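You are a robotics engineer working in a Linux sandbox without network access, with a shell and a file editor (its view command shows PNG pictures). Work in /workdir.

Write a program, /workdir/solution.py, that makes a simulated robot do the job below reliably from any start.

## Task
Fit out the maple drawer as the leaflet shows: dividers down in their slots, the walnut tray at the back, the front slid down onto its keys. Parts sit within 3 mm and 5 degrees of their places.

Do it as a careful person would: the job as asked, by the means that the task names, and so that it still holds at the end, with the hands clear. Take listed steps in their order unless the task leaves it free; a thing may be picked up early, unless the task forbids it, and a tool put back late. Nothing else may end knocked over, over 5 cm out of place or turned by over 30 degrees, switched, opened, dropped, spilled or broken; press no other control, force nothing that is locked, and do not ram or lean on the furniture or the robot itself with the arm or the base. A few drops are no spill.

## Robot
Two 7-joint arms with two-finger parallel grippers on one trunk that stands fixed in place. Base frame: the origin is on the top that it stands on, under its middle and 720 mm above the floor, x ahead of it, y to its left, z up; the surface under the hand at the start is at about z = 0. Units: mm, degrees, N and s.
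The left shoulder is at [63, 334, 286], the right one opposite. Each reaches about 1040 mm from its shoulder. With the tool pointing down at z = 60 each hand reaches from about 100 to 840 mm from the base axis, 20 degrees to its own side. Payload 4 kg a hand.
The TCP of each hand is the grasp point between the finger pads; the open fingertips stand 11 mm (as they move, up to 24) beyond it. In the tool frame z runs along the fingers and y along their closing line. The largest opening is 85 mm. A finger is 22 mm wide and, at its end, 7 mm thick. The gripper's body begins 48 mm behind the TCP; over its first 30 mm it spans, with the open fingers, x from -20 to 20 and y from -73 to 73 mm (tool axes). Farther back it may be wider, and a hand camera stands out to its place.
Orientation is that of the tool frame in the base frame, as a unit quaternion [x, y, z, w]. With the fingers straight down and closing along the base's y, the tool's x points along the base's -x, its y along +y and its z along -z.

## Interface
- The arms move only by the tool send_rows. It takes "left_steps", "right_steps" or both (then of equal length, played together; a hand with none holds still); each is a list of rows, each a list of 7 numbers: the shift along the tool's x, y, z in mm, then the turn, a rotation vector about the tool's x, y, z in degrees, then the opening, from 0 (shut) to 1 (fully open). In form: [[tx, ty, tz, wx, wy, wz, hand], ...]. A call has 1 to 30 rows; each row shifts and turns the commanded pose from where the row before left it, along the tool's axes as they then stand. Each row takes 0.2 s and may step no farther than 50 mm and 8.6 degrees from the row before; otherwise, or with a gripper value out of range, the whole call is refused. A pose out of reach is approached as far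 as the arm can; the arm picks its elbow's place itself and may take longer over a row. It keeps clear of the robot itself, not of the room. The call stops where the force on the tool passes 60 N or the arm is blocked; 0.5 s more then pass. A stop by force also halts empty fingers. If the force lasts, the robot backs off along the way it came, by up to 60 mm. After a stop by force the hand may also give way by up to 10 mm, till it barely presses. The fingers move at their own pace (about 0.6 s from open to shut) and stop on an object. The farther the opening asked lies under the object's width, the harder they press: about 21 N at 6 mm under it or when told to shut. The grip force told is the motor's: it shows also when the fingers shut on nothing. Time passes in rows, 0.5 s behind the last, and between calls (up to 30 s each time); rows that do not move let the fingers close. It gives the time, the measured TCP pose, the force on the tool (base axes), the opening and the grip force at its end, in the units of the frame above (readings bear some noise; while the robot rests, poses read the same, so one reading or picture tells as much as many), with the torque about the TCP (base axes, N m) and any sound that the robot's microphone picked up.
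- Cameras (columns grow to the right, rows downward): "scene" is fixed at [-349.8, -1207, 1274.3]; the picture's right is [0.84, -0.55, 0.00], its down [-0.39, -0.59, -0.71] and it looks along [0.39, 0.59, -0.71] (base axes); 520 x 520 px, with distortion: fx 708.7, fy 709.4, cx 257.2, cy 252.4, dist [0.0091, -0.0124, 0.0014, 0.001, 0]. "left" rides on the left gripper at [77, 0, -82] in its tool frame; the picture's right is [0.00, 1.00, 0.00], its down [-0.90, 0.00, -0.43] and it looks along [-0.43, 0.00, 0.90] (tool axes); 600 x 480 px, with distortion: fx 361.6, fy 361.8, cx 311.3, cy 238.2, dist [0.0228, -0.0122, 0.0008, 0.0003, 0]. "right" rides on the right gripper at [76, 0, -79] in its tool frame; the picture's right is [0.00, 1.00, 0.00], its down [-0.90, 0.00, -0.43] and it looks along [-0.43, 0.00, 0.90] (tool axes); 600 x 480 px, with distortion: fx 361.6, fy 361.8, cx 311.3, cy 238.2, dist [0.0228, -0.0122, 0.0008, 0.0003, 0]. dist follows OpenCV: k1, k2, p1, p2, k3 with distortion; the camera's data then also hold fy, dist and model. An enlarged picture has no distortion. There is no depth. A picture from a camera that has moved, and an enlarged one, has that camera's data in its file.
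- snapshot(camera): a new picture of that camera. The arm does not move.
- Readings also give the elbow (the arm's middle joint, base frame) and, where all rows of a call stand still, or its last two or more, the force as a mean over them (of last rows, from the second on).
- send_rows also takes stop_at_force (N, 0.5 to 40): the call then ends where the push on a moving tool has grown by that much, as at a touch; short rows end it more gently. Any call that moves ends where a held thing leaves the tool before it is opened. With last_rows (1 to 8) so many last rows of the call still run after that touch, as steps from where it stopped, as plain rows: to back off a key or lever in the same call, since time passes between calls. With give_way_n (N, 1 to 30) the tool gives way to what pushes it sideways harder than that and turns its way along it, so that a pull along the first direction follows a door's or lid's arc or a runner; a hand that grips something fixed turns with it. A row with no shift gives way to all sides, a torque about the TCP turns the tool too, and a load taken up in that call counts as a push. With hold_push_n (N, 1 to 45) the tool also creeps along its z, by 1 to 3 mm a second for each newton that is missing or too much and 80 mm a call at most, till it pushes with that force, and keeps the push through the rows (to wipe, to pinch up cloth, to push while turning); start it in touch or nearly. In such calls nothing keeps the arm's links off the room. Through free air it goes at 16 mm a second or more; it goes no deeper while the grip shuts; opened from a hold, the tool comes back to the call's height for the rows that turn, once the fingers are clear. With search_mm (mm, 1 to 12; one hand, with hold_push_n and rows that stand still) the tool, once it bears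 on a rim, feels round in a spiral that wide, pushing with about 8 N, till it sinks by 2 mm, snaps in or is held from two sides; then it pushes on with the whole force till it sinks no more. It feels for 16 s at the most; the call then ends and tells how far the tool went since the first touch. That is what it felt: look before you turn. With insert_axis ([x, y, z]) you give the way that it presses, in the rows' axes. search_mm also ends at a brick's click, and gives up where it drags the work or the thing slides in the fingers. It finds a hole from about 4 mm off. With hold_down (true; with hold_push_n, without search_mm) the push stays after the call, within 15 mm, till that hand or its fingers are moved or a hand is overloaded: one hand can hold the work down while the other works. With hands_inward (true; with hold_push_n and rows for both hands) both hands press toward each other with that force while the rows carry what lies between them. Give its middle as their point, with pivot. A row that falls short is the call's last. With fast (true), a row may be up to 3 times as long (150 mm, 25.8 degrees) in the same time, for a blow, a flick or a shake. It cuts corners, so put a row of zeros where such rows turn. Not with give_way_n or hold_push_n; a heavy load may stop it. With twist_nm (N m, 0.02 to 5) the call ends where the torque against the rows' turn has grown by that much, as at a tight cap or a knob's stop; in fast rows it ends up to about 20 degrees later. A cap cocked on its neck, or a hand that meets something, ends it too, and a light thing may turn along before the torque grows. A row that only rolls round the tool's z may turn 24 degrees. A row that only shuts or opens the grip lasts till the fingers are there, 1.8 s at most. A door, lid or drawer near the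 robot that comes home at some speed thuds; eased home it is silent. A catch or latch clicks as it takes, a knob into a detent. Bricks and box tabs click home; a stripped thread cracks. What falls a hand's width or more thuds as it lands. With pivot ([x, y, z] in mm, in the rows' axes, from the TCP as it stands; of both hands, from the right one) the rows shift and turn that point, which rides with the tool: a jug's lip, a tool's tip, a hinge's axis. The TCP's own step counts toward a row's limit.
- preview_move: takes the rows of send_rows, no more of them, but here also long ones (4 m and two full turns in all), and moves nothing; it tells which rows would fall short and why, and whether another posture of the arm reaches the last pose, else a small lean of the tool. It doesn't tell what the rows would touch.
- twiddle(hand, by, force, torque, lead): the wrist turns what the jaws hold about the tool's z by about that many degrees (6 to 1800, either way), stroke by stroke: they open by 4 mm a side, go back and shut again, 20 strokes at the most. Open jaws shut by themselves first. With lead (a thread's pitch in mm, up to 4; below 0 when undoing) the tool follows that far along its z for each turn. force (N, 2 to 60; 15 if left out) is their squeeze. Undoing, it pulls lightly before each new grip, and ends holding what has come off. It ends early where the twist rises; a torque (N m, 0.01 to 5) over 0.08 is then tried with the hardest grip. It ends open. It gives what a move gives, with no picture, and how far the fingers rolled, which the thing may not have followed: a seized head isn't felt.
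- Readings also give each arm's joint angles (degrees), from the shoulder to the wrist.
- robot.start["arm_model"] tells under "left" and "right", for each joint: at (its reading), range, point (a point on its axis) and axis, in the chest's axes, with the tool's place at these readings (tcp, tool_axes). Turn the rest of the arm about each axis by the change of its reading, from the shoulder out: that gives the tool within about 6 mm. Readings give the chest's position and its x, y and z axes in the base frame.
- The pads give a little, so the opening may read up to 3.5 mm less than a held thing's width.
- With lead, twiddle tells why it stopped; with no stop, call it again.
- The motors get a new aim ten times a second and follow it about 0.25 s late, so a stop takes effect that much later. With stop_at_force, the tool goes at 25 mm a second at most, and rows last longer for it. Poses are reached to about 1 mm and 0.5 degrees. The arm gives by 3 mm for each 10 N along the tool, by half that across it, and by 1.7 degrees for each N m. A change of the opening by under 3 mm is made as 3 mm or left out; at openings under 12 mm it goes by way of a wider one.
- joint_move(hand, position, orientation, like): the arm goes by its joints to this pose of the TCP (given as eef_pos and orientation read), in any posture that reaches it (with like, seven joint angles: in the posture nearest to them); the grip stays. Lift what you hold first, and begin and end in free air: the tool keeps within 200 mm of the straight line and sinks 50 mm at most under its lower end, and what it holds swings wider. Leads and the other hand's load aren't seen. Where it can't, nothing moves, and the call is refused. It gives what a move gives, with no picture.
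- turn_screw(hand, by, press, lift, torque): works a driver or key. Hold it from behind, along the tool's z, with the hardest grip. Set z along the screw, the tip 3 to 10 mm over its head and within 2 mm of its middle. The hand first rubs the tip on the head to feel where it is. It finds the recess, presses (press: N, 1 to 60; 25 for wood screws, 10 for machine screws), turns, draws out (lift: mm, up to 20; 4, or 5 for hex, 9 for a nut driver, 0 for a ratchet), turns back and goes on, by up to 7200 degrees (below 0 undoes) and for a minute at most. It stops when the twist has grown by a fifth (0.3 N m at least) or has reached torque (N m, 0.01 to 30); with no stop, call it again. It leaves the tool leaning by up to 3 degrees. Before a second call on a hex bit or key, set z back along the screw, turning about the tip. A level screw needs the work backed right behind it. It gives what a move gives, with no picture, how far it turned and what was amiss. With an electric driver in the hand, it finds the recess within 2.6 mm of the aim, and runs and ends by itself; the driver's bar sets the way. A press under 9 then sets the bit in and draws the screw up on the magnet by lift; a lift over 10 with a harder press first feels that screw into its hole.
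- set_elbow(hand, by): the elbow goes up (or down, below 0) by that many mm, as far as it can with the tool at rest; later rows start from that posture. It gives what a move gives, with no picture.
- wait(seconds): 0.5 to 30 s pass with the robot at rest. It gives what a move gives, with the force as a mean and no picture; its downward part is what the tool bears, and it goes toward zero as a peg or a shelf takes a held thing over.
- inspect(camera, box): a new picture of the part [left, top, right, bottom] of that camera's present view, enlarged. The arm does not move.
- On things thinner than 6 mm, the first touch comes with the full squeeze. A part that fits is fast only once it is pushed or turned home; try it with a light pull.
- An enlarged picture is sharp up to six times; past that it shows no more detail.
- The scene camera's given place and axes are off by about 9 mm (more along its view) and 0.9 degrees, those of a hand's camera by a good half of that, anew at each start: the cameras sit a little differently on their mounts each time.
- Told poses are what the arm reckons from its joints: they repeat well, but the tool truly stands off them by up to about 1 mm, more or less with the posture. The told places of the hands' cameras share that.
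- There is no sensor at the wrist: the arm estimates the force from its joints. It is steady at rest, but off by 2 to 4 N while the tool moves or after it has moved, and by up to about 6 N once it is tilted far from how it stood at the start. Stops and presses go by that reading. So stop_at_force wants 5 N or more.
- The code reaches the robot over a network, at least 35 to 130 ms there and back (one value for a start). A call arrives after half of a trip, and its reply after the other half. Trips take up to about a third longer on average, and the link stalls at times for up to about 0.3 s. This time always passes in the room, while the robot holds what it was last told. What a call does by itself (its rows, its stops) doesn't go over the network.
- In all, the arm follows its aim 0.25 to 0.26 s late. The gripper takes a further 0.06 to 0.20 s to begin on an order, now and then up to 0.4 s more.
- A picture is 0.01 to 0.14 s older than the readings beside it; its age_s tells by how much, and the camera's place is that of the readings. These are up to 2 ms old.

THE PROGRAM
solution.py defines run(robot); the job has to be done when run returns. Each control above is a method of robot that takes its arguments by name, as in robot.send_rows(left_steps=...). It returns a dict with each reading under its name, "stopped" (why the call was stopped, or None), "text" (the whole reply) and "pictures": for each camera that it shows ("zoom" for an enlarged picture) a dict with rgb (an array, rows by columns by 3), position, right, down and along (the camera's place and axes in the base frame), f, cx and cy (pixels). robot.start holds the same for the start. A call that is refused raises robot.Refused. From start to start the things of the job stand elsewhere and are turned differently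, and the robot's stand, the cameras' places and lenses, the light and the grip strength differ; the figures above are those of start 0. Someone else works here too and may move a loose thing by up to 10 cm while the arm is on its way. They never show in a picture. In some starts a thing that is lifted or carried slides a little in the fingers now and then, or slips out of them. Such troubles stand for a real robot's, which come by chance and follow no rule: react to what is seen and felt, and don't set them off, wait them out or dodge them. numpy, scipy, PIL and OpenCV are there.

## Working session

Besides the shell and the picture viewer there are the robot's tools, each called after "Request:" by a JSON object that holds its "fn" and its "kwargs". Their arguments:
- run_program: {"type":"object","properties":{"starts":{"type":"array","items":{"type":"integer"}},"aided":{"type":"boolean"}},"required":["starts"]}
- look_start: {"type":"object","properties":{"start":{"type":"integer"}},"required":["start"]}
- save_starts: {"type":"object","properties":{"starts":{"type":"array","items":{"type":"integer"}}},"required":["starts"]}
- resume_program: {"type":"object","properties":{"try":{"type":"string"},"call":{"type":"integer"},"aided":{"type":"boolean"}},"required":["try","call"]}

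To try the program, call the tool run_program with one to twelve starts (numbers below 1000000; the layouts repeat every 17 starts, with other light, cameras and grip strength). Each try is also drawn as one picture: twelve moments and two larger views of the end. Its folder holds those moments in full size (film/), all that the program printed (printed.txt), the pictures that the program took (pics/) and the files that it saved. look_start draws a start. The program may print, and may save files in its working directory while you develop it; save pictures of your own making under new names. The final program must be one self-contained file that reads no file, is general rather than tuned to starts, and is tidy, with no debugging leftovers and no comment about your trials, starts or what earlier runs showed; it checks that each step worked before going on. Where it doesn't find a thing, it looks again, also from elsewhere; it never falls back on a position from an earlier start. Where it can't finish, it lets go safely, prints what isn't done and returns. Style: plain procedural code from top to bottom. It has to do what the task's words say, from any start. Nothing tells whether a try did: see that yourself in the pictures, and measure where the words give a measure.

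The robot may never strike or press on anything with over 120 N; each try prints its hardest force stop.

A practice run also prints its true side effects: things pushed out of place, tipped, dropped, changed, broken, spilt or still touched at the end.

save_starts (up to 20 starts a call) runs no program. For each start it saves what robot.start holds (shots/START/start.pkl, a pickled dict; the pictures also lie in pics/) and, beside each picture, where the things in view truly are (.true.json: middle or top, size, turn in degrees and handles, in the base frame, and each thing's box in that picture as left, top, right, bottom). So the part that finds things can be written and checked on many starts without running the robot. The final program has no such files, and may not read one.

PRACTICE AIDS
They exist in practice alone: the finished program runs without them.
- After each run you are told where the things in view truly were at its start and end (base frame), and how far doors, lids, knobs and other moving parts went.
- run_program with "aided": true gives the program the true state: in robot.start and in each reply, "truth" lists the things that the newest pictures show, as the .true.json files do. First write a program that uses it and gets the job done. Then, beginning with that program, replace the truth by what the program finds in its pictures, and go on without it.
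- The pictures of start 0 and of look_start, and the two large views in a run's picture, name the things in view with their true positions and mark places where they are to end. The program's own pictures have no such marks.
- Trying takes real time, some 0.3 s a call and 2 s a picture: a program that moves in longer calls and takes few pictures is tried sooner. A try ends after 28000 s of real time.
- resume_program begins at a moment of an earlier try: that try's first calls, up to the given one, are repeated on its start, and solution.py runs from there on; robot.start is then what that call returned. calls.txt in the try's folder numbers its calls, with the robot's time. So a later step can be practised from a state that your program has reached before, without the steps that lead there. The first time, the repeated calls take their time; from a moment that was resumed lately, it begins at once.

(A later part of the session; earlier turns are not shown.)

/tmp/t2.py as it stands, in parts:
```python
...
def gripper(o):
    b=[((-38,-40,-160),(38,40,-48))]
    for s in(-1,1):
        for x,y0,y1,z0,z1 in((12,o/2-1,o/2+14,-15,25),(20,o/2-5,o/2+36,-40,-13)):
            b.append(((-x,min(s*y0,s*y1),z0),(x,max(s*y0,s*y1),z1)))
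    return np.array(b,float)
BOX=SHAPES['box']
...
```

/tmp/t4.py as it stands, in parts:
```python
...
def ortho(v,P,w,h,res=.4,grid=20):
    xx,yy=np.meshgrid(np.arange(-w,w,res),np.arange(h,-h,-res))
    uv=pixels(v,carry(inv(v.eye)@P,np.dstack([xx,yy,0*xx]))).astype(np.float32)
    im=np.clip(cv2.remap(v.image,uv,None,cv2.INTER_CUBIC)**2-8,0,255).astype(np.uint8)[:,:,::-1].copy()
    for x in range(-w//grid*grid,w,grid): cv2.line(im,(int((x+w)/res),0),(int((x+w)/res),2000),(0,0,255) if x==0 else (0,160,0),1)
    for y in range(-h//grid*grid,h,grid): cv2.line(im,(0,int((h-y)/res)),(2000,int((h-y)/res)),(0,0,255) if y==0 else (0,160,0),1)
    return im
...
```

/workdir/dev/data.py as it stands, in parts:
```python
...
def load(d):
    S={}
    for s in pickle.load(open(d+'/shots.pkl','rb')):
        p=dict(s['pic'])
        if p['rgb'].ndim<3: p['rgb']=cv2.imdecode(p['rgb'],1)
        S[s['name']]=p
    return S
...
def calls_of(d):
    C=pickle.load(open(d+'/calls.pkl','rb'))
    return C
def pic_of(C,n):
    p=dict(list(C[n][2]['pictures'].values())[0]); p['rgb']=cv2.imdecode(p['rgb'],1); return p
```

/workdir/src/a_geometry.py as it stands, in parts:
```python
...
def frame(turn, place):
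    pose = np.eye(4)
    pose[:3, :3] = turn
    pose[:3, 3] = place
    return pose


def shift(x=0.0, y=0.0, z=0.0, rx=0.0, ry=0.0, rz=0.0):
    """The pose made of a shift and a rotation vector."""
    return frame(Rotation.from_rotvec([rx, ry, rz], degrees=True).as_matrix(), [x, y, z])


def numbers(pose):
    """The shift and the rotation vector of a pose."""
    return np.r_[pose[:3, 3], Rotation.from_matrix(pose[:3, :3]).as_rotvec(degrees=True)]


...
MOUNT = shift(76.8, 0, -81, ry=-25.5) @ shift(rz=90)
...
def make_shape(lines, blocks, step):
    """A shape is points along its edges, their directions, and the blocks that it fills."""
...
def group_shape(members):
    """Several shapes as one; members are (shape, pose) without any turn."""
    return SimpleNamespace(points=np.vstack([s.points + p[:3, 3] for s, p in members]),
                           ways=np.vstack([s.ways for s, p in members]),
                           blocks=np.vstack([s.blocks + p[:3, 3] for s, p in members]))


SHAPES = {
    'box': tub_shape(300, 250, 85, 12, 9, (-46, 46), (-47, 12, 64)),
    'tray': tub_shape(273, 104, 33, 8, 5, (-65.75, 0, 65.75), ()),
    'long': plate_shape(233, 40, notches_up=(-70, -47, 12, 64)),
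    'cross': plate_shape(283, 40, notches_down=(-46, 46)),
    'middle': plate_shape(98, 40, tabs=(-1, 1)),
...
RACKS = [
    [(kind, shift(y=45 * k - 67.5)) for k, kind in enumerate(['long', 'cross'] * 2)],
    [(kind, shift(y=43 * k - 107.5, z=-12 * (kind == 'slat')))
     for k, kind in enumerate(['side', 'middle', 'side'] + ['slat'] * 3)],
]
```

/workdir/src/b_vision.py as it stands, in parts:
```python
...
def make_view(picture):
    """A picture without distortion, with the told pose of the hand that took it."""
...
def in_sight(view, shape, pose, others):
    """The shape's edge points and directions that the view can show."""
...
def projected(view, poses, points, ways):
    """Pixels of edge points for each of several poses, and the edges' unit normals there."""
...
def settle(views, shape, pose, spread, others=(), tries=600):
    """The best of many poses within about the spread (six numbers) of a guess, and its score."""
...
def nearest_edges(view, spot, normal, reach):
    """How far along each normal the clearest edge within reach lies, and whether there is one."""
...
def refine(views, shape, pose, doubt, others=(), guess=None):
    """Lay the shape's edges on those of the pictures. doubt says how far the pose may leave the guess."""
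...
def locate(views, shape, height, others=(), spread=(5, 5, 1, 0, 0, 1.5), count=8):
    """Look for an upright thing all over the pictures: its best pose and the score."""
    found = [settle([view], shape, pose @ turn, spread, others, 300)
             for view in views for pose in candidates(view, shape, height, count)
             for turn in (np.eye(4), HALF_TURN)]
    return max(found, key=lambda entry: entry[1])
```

View /tmp/o.png

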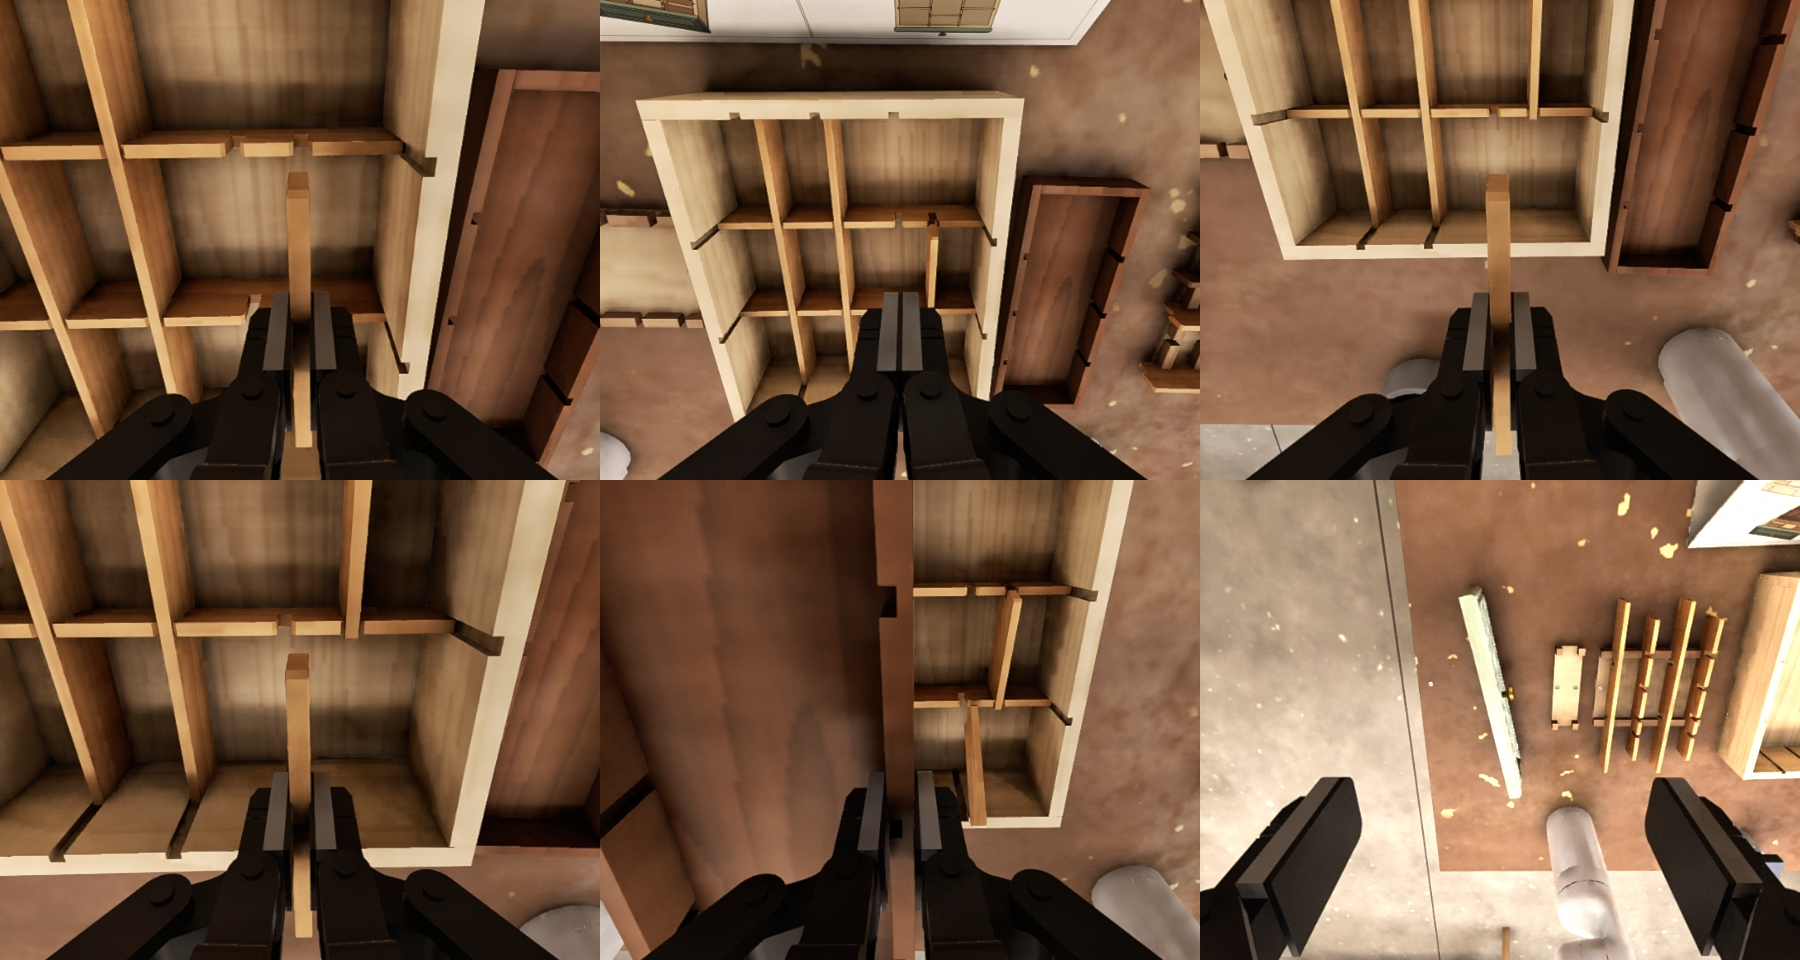

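```bash
cd /workdir; cat > /tmp/t6.py <<'E'
exec(open('/workdir/dev/data.py').read())
C=calls_of('runs/010_start4')
def rd(r,h): return frame(Rotation.from_quat(r[h+'_orientation']).as_matrix(),r[h+'_eef_pos'])
for h in('left','right'):
    cmd=rd(C[0][2],h); D=[]
    for n,(nm,kw,r) in enumerate(C):
        if h+'_steps' in kw:
            for row in kw[h+'_steps']: cmd=cmd@shift(*row[:6])
            if r['stopped'] or 'reach' in r['text']: break
            last=r
        if nm=='snapshot' and kw['camera']==h:
            p=r['pictures'][h]; E=frame(Rotation.from_matrix(np.stack([p[k] for k in('right','down','along')],1)).as_matrix(),p['position'])@inv(MOUNT)
            D.append((n,cmd,E,np.array(last[h+'_ft_force']),np.array(last[h+'_ft_torque'])))
    def lag(u): return np.array([np.r_[E[:3,3]-(shift(*u[:6])@c)[:3,3],numbers(E@inv(shift(*u[:6])@c))[3:]] for n,c,E,f,t in D])
    F=np.array([np.r_[f,t] for n,c,E,f,t in D])
    r=least_squares(lambda u:((lag(u)-F*u[6:])*[1,1,1,3,3,3]).ravel(),np.zeros(12))
    print(h,r.x,lag(r.x).std(0),(lag(r.x)-F*r.x[6:]).std(0))
    for d,l in zip(D,lag(r.x)): print(d[0],l,d[3],d[4])
E
python3 /tmp/t6.py
cat > /tmp/t7.py <<'E'
exec(open('/tmp/t2.py').read().split('ims=[]')[0])
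CAL=pickle.load(open('/tmp/cal.pkl','rb'))
import collections
R=collections.defaultdict(list)
for (k,rk),(X,B) in CAL.items():
    S=load(glob.glob(f'runs/00[89]_start{k}')[0])
    for n in (['L0','L1','L2'] if rk=='rackL' else ['R0','R1','R2']):
        v=make_view(S[n]);v.blockers=[(gripper(85),v.hand)];v.eye=v.eye@X
        P=refine([v],BOX,settle([v],BOX,B,(2,2,2,.3,.3,.3))[0],(20,20,20,3,3,3))
        for ax,cs,w in((0,(-46,46),113),(1,(-47,12,64),138)):
            for c in cs:
                for sg in(-1,1):
                    ms=[]
                    for s in(-3.5,3.5):
                        a=np.array([(c+s,sg*w,-2),(c+s,sg*w,-30)])[:,[ax,1-ax,2]]
                        sh=make_shape([a],BOX.blocks,2)
                        pts,ways=in_sight(v,sh,P,())
                        if len(pts)<10: break
                        e=np.zeros(6);e[ax]=1
                        spot,nr=projected(v,np.array([P,P@shift(*e)]),pts,ways)
                        m,f=nearest_edges(v,spot[0],nr[0],2); g=((spot[1]-spot[0])*nr[0]).sum(1)
                        if abs(g).min()<.7 or f.mean()<.8: break
                        ms.append(np.median(m/g))
                    if len(ms)==2: R[ax,c].append((np.mean(ms),7+ms[1]-ms[0]))
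for k,v in R.items(): v=np.array(v);print(k,len(v),np.median(v,0),v.std(0))
E
python3 /tmp/t7.py
```

```text
left [ 0.86  1.87 -0.17 -0.05 -0.11 -0.15  0.02 -0.07 -0.07  0.16  0.26 -0.33] [0.46 0.41 0.44 0.17 0.18 0.16] [0.46 0.4  0.44 0.17 0.18 0.17]
3 [-0.13  0.43  1.08 -0.61 -0.59  0.07] [ 0.6  0.7 -1. ] [-0.13  0.16  0.11]
5 [-0.16  0.5   0.26 -0.07 -0.03 -0.07] [-0.2  0.7 -1. ] [-0.09 -0.02  0.16]
7 [ 0.55 -0.4   0.82 -0.2   0.11  0.12] [ 1.7  2.6 -0.9] [-0.34  0.29 -0.09]
9 [ 0.14 -0.57  0.62 -0.08  0.19  0.23] [ 2.2  0.2 -0.8] [ 0.05  0.48 -0.03]
11 [-0.83  0.15  0.44  0.02  0.06 -0.29] [1.3 0.5 0.1] [-0.03  0.12 -0.05]
13 [-0.08  0.04 -0.03  0.22  0.13  0.02] [1.9 2.  0.9] [-0.24  0.4   0.17]
15 [-0.32 -0.31 -0.22  0.1   0.19 -0.09] [ 1.6  0.8 -0.3] [-0.12  0.46 -0.02]
17 [ 0.02 -0.12 -0.13 -0.01  0.09 -0.09] [ 0.6  1.1 -0.2] [-0.15  0.22 -0.06]
19 [-0.01  0.27 -0.06  0.02  0.03 -0.05] [ 1.4  1.  -0.4] [-0.23  0.45  0.19]
25 [-0.94 -0.77 -0.04  0.12  0.01 -0.33] [ 0.8  1.4 -1.6] [-0.29  0.31 -0.07]
28 [-0.53 -0.35 -0.01  0.12  0.02 -0.31] [ 1.6 -0.1 -1.1] [0.07 0.25 0.16]
31 [-0.45 -0.76  0.21  0.15  0.06 -0.26] [-0.8  2.7 -1. ] [-0.34 -0.17  0.18]
36 [-0.41 -0.03  0.32 -0.02  0.27 -0.12] [ 0.9  1.8 -0.5] [-0.28  0.19  0.1 ]
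42 [ 0.16 -0.03  0.11 -0.05  0.15  0.05] [ 1.1  2.6 -0.5] [-0.39  0.23  0.04]
45 [ 0.3  -0.9   0.07 -0.09 -0.01  0.06] [-1.3  2.   1. ] [-0.33 -0.13  0.19]
48 [-0.08 -0.64  0.05 -0.16 -0.1   0.08] [ 1.9  1.3 -2.2] [-0.2   0.23  0.2 ]
53 [-0.04  0.33  0.12 -0.15  0.19 -0.11] [-1.   1.9  0.3] [-0.26 -0.17  0.05]
59 [ 0.55 -0.18 -0.22 -0.05  0.2  -0.17] [ 0.6  2.  -1. ] [-0.14  0.19  0.04]
62 [ 0.17  0.25  0.02  0.12  0.26 -0.31] [ 0.5  2.2 -0.4] [-0.28  0.14  0.14]
65 [ 0.62  0.32  0.09 -0.09  0.36 -0.16] [0.9 3.5 0.4] [-0.36  0.26  0.12]
70 [-0.22  0.36 -0.8  -0.14  0.07  0.09] [ 0.  -0.7 -1. ] [0.16 0.09 0.11]
76 [ 0.89 -0.05 -0.74 -0.08  0.27 -0.33] [ 0.2  1.1 -0.6] [-0.16  0.26  0.02]
79 [ 0.35  0.25 -0.74  0.1   0.15 -0.05] [-0.5 -0.1  0.6] [-0.02 -0.17  0.1 ]
82 [ 0.84  0.07 -0.39  0.28 -0.05  0.13] [ 2.7 -1.1 -1. ] [0.29 0.31 0.18]
right [-0.85  0.07  0.38  0.01  0.05 -0.04 -0.11 -0.02  0.19  0.22  0.19  0.34] [0.31 0.24 0.43 0.1  0.09 0.12] [0.3  0.24 0.4  0.1  0.09 0.12]
88 [-0.09 -0.03  0.75  0.01  0.19 -0.15] [ 0.4 -1.   0.9] [ 0.02  0.   -0.06]
90 [ 0.07 -0.4  -0.48  0.01  0.18 -0.16] [ 1.3 -0.9  0.2] [0.2  0.18 0.01]
92 [ 0.29 -0.4   0.4  -0.13  0.07 -0.13] [ 1.3  1.2 -0.2] [-0.22  0.16 -0.07]
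94 [-0.68  0.19  0.31  0.17  0.02 -0.06] [1.2 0.5 1.3] [-0.13  0.12 -0.1 ]
96 [-0.02  0.3   0.94 -0.06  0.07 -0.03] [ 0.1 -0.8  1. ] [-0.04  0.12  0.04]
98 [ 0.11  0.12 -0.18  0.01 -0.04  0.15] [-0.4  1.4  1. ] [-0.19 -0.13  0.07]
100 [-0.32  0.07  0.12 -0.13 -0.1  -0.07] [0.6 0.3 0.3] [-0.05  0.21  0.01]
102 [ 0.46  0.27  0.11 -0.07 -0.11 -0.03] [-0.4  0.   2. ] [-0.13 -0.09  0.11]
104 [ 0.26 -0.25  0.09  0.01  0.01 -0.06] [0.  0.3 0.9] [-0.16 -0.07  0.14]
110 [-0.28 -0.   -0.53 -0.11  0.05  0.06] [-0.7  0.  -0.2] [-0.15 -0.19 -0.01]
113 [-0.31 -0.11  0.13  0.05  0.02  0.27] [ 0.3 -0.6  2. ] [0.04 0.14 0.04]
116 [ 0.09  0.25  0.52  0.2   0.01 -0.08] [ 0.4 -0.3  2.1] [0.03 0.13 0.09]
(0, -46) 162 [0.12 6.79] [0.41 0.82]
(0, 46) 158 [-0.13  6.76] [0.32 0.7 ]
(1, 12) 163 [-0.    6.77] [0.14 0.28]
(1, 64) 148 [-0.15  6.76] [0.4  0.82]
(1, -47) 1 [0.01 7.42] [0. 0.]
```

```bash
cd /workdir; cat > /tmp/t8.py <<'E'
__name__='x'
exec(open('/tmp/t4.py').read())
ims=[]
C=calls_of('runs/010_start4')
X=shift(2.91,-0.62,0.38,0.27,0.59,0.78)
v=make_view(pic_of(C,127));v.eye=v.eye@X;v.blockers=[(gripper(0),v.hand)]
P=refine([v],BOX,settle([v],BOX,shift(383,-42,85,rz=2.2),(3,3,2,.3,.3,.5))[0],(20,20,20,3,3,3))
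print(numbers(P))
ims=[ortho(v,P@shift(110,0,0,rz=90),130,60,.2,10),ortho(v,P@shift(46,0,-37,rz=90),130,40,.2,10)]
cv2.imwrite('/tmp/o.png',np.vstack(ims))
E
python3 /tmp/t8.py
```

```text
[382.4  -42.82  84.71  -0.04   0.01   2.2 ]
```

View /tmp/o.png

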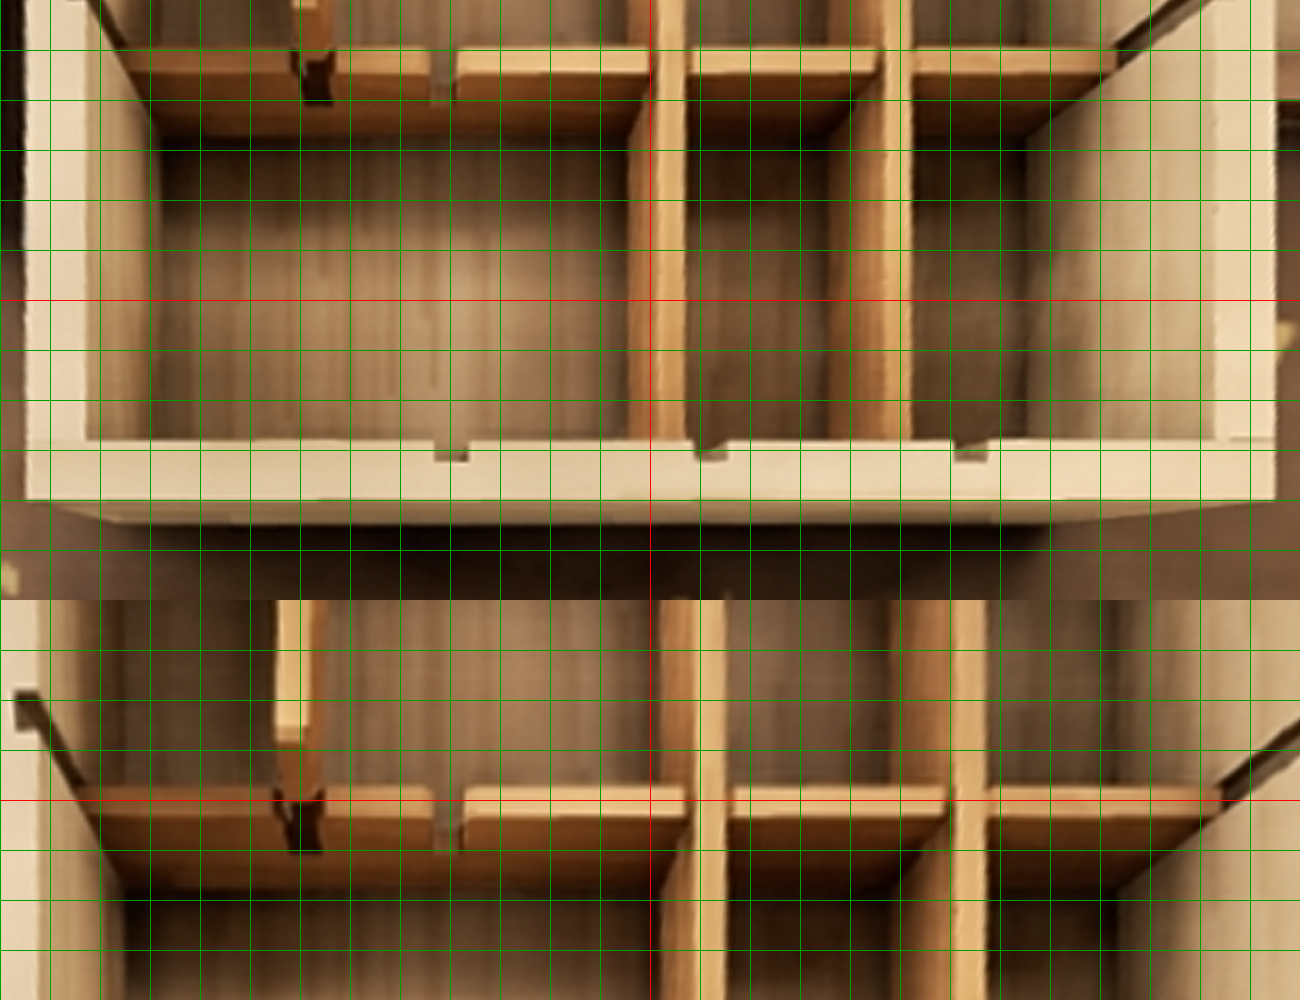

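```bash
cd /workdir; sed -i 's/(-47, 12, 64)/(-40, 12, 64)/; s/(-70, -47, 12, 64)/(-70, -40, 12, 64)/; s/tub_shape(300, 250, 85, 12, 9,/tub_shape(300, 250, 85, 12, 8,/' src/a_geometry.py
cat > /tmp/t9.py <<'E'
exec(open('/tmp/t2.py').read().split('ims=[]')[0])
import collections
CAL=pickle.load(open('/tmp/cal.pkl','rb'))
R=collections.defaultdict(list)
def check(kind,v,P,oth):
    sh=SHAPES[kind]
    pts,ways=in_sight(v,sh,P,oth)
    keys=[(kind,int(abs(w).argmax()),*np.delete(p,abs(w).argmax()).round(1)) for p,w in zip(pts,ways)]
    spot,nr=projected(v,np.array([P,P@shift(1),P@shift(0,1),P@shift(0,0,1)]),pts,ways)
    m,f=nearest_edges(v,spot[0],nr[0],4); g=((spot[1:]-spot[0])*nr[0]).sum(2).T
    for k,a,b,c in zip(keys,m,f,g):
        ax={0:2,1:0,2:0}[k[1]]
        if kind in('box','tray'): ax={0:1 if k[3]==0 else 2,1:0 if k[3]==0 else 2,2:0 if abs(k[2])<100 else 1}[k[1]]
        elif k[1]==0 and k[3]==0: ax=1
        if abs(c[ax])>.35: R[(k[0],'xyz'[k[1]],*[abs(x) if i==(1 if k[1]==2 else 0) and k[1]!=1 and kind not in('box','tray') else x for i,x in enumerate(k[2:])],'d'+'xyz'[ax])].append(a/c[ax] if b else np.nan)
for (k,rk),(X,B) in CAL.items():
    S=load(glob.glob(f'runs/00[89]_start{k}')[0])
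    if rk not in S: continue
    i=rk=='rackR'
    V=[make_view(S[n]) for n in(['S1','S3'][i],rk)]
    for v in V: v.blockers=[(gripper(85),v.hand)]; v.eye=v.eye@X
    G=group_shape([(SHAPES[a],b) for a,b in RACKS[i]])
    P,s=locate(V[:1],G,46); P=refine(V[1:],G,settle(V,G,P,(3,3,2,0,0,1))[0],(5,5,4,.5,.5,1))
    for j,(kind,off) in enumerate(RACKS[i]):
        check(kind,V[1],P@off,[(SHAPES[a].blocks,P@b) for jj,(a,b) in enumerate(RACKS[i]) if jj!=j])
    if i:
        p,s=locate(V[:1],SHAPES['tray'],33); p=refine(V[1:],SHAPES['tray'],settle(V[1:],SHAPES['tray'],p,(2,2,2,0,0,1))[0],(5,5,5,1,1,1))
        check('tray',V[1],p,[(BOX.blocks,B)])
for k in sorted(R):
    v=np.array(R[k]);print(*k,len(v),f'{np.nanmedian(v):.1f} {np.nanmedian(abs(v-np.nanmedian(v))):.1f} miss{np.isnan(v).mean():.1f}',end=' | ')
E
python3 /tmp/t9.py 2>/dev/null; python3 /tmp/t7.py 2>&1 | tail -0; sed -i 's/-47,12/-40,12/' /tmp/t7.py; python3 /tmp/t7.py
```

```text
cross x 3.0 -40.0 dz 1280 0.2 0.4 miss0.0 | cross x 3.0 0.0 dy 5600 -0.0 0.1 miss0.0 | cross z -141.5 3.0 dx 320 0.1 0.2 miss0.0 | cross z -49.5 3.0 dx 160 1.0 0.9 miss0.0 | cross z -42.5 3.0 dx 160 -0.2 0.3 miss0.0 | cross z 42.5 3.0 dx 160 0.0 0.2 miss0.0 | cross z 49.5 3.0 dx 160 -0.4 0.7 miss0.0 | cross z 141.5 3.0 dx 320 0.0 0.1 miss0.0 | long x 3.0 0.0 dy 3600 -0.0 0.1 miss0.0 | long z -116.5 3.0 dx 161 0.2 0.2 miss0.0 | long z -73.5 3.0 dx 156 0.2 0.3 miss0.0 | long z -66.5 3.0 dx 159 0.4 1.2 miss0.0 | long z -43.5 3.0 dx 80 0.2 0.2 miss0.0 | long z -36.5 3.0 dx 80 -0.3 0.2 miss0.0 | long z 8.5 3.0 dx 80 -0.2 0.2 miss0.0 | long z 15.5 3.0 dx 80 -0.1 0.5 miss0.0 | long z 60.5 3.0 dx 123 -0.1 0.5 miss0.0 | long z 67.5 3.0 dx 157 0.4 0.6 miss0.0 | long z 116.5 3.0 dx 160 0.0 0.1 miss0.0 | middle x 3.0 -40.0 dz 160 0.4 1.1 miss0.0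 | middle x 3.0 0.0 dy 368 -0.0 0.2 miss0.0 | middle y -49.0 -2.0 dx 16 0.0 0.1 miss0.0 | middle z -49.0 3.0 dx 44 0.2 0.2 miss0.0 | middle z -42.5 3.0 dx 32 0.2 0.1 miss0.0 | middle z 42.5 3.0 dx 32 -0.2 0.1 miss0.0 | middle z 49.0 3.0 dx 32 -0.4 0.2 miss0.0 | side x 3.0 -40.0 dz 160 0.0 0.8 miss0.0 | side x 3.0 0.0 dy 736 0.0 0.2 miss0.0 | side y -49.0 -2.0 dx 32 -0.2 0.2 miss0.0 | side z -49.0 3.0 dx 87 0.1 0.3 miss0.0 | side z -42.5 3.0 dx 64 -0.0 0.1 miss0.0 | side z 49.0 3.0 dx 128 -0.0 0.1 miss0.0 | slat x 3.0 0.0 dy 1056 0.0 0.2 miss0.0 | slat y -47.5 -2.0 dx 48 1.7 0.2 miss0.0 | slat z -47.5 3.0 dx 24 1.0 0.7 miss0.0 | slat z 47.5 3.0 dx 55 -0.5 0.3 miss0.0 | tray x -52.0 0.0 dy 317 0.0 0.1 miss0.0 | tray x -44.0 -28.0 dz 170 0.4 0.6 miss0.0 | tray x -44.0 0.0 dy 254 0.1 0.1 miss0.0 | tray x 44.0 -28.0 dz 4 3.5 0.4 miss0.0 | tray x 44.0 0.0 dy 271 -0.1 0.1 miss0.0 | tray x 52.0 0.0 dy 337 0.0 0.1 miss0.0 | tray y -136.5 0.0 dx 82 -0.0 0.1 miss0.0 | tray y -128.5 -28.0 dz 14 0.1 0.6 miss0.1 | tray y -128.5 0.0 dx 69 0.1 0.2 miss0.0 | tray y 128.5 -28.0 dz 85 0.4 0.6 miss0.0 | tray y 128.5 0.0 dx 94 -0.1 0.2 miss0.0 | tray y 136.5 0.0 dx 109 0.0 0.3 miss0.1 | tray z -69.2 -44.0 dx 28 0.0 0.1 miss0.0 | tray z -69.2 44.0 dx 4 0.1 0.2 miss0.0 | tray z -62.2 -44.0 dx 28 -0.3 0.2 miss0.0 | tray z -62.2 44.0 dx 4 -1.0 0.2 miss0.0 | tray z -3.5 -44.0 dx 28 0.1 0.1 miss0.0 | tray z -3.5 44.0 dx 4 0.4 0.1 miss0.0 | tray z 3.5 -44.0 dx 28 -0.2 0.2 miss0.0 | tray z 3.5 44.0 dx 4 -0.2 0.1 miss0.0 | tray z 62.2 -44.0 dx 28 0.5 0.4 miss0.0 | tray z 62.2 44.0 dx 4 0.6 0.1 miss0.0 | tray z 69.2 -44.0 dx 26 -0.2 0.1 miss0.0 | tray z 69.2 44.0 dx 4 0.0 0.1 miss0.0 | (0, -46) 162 [0.12 6.78] [0.41 0.79]
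(1, -40) 163 [0.08 6.75] [0.16 0.33]
(0, 46) 158 [-0.12  6.76] [0.33 0.7 ]
(1, 12) 163 [-0.01  6.75] [0.14 0.28]
(1, 64) 149 [-0.15  6.77] [0.42 0.85]
```

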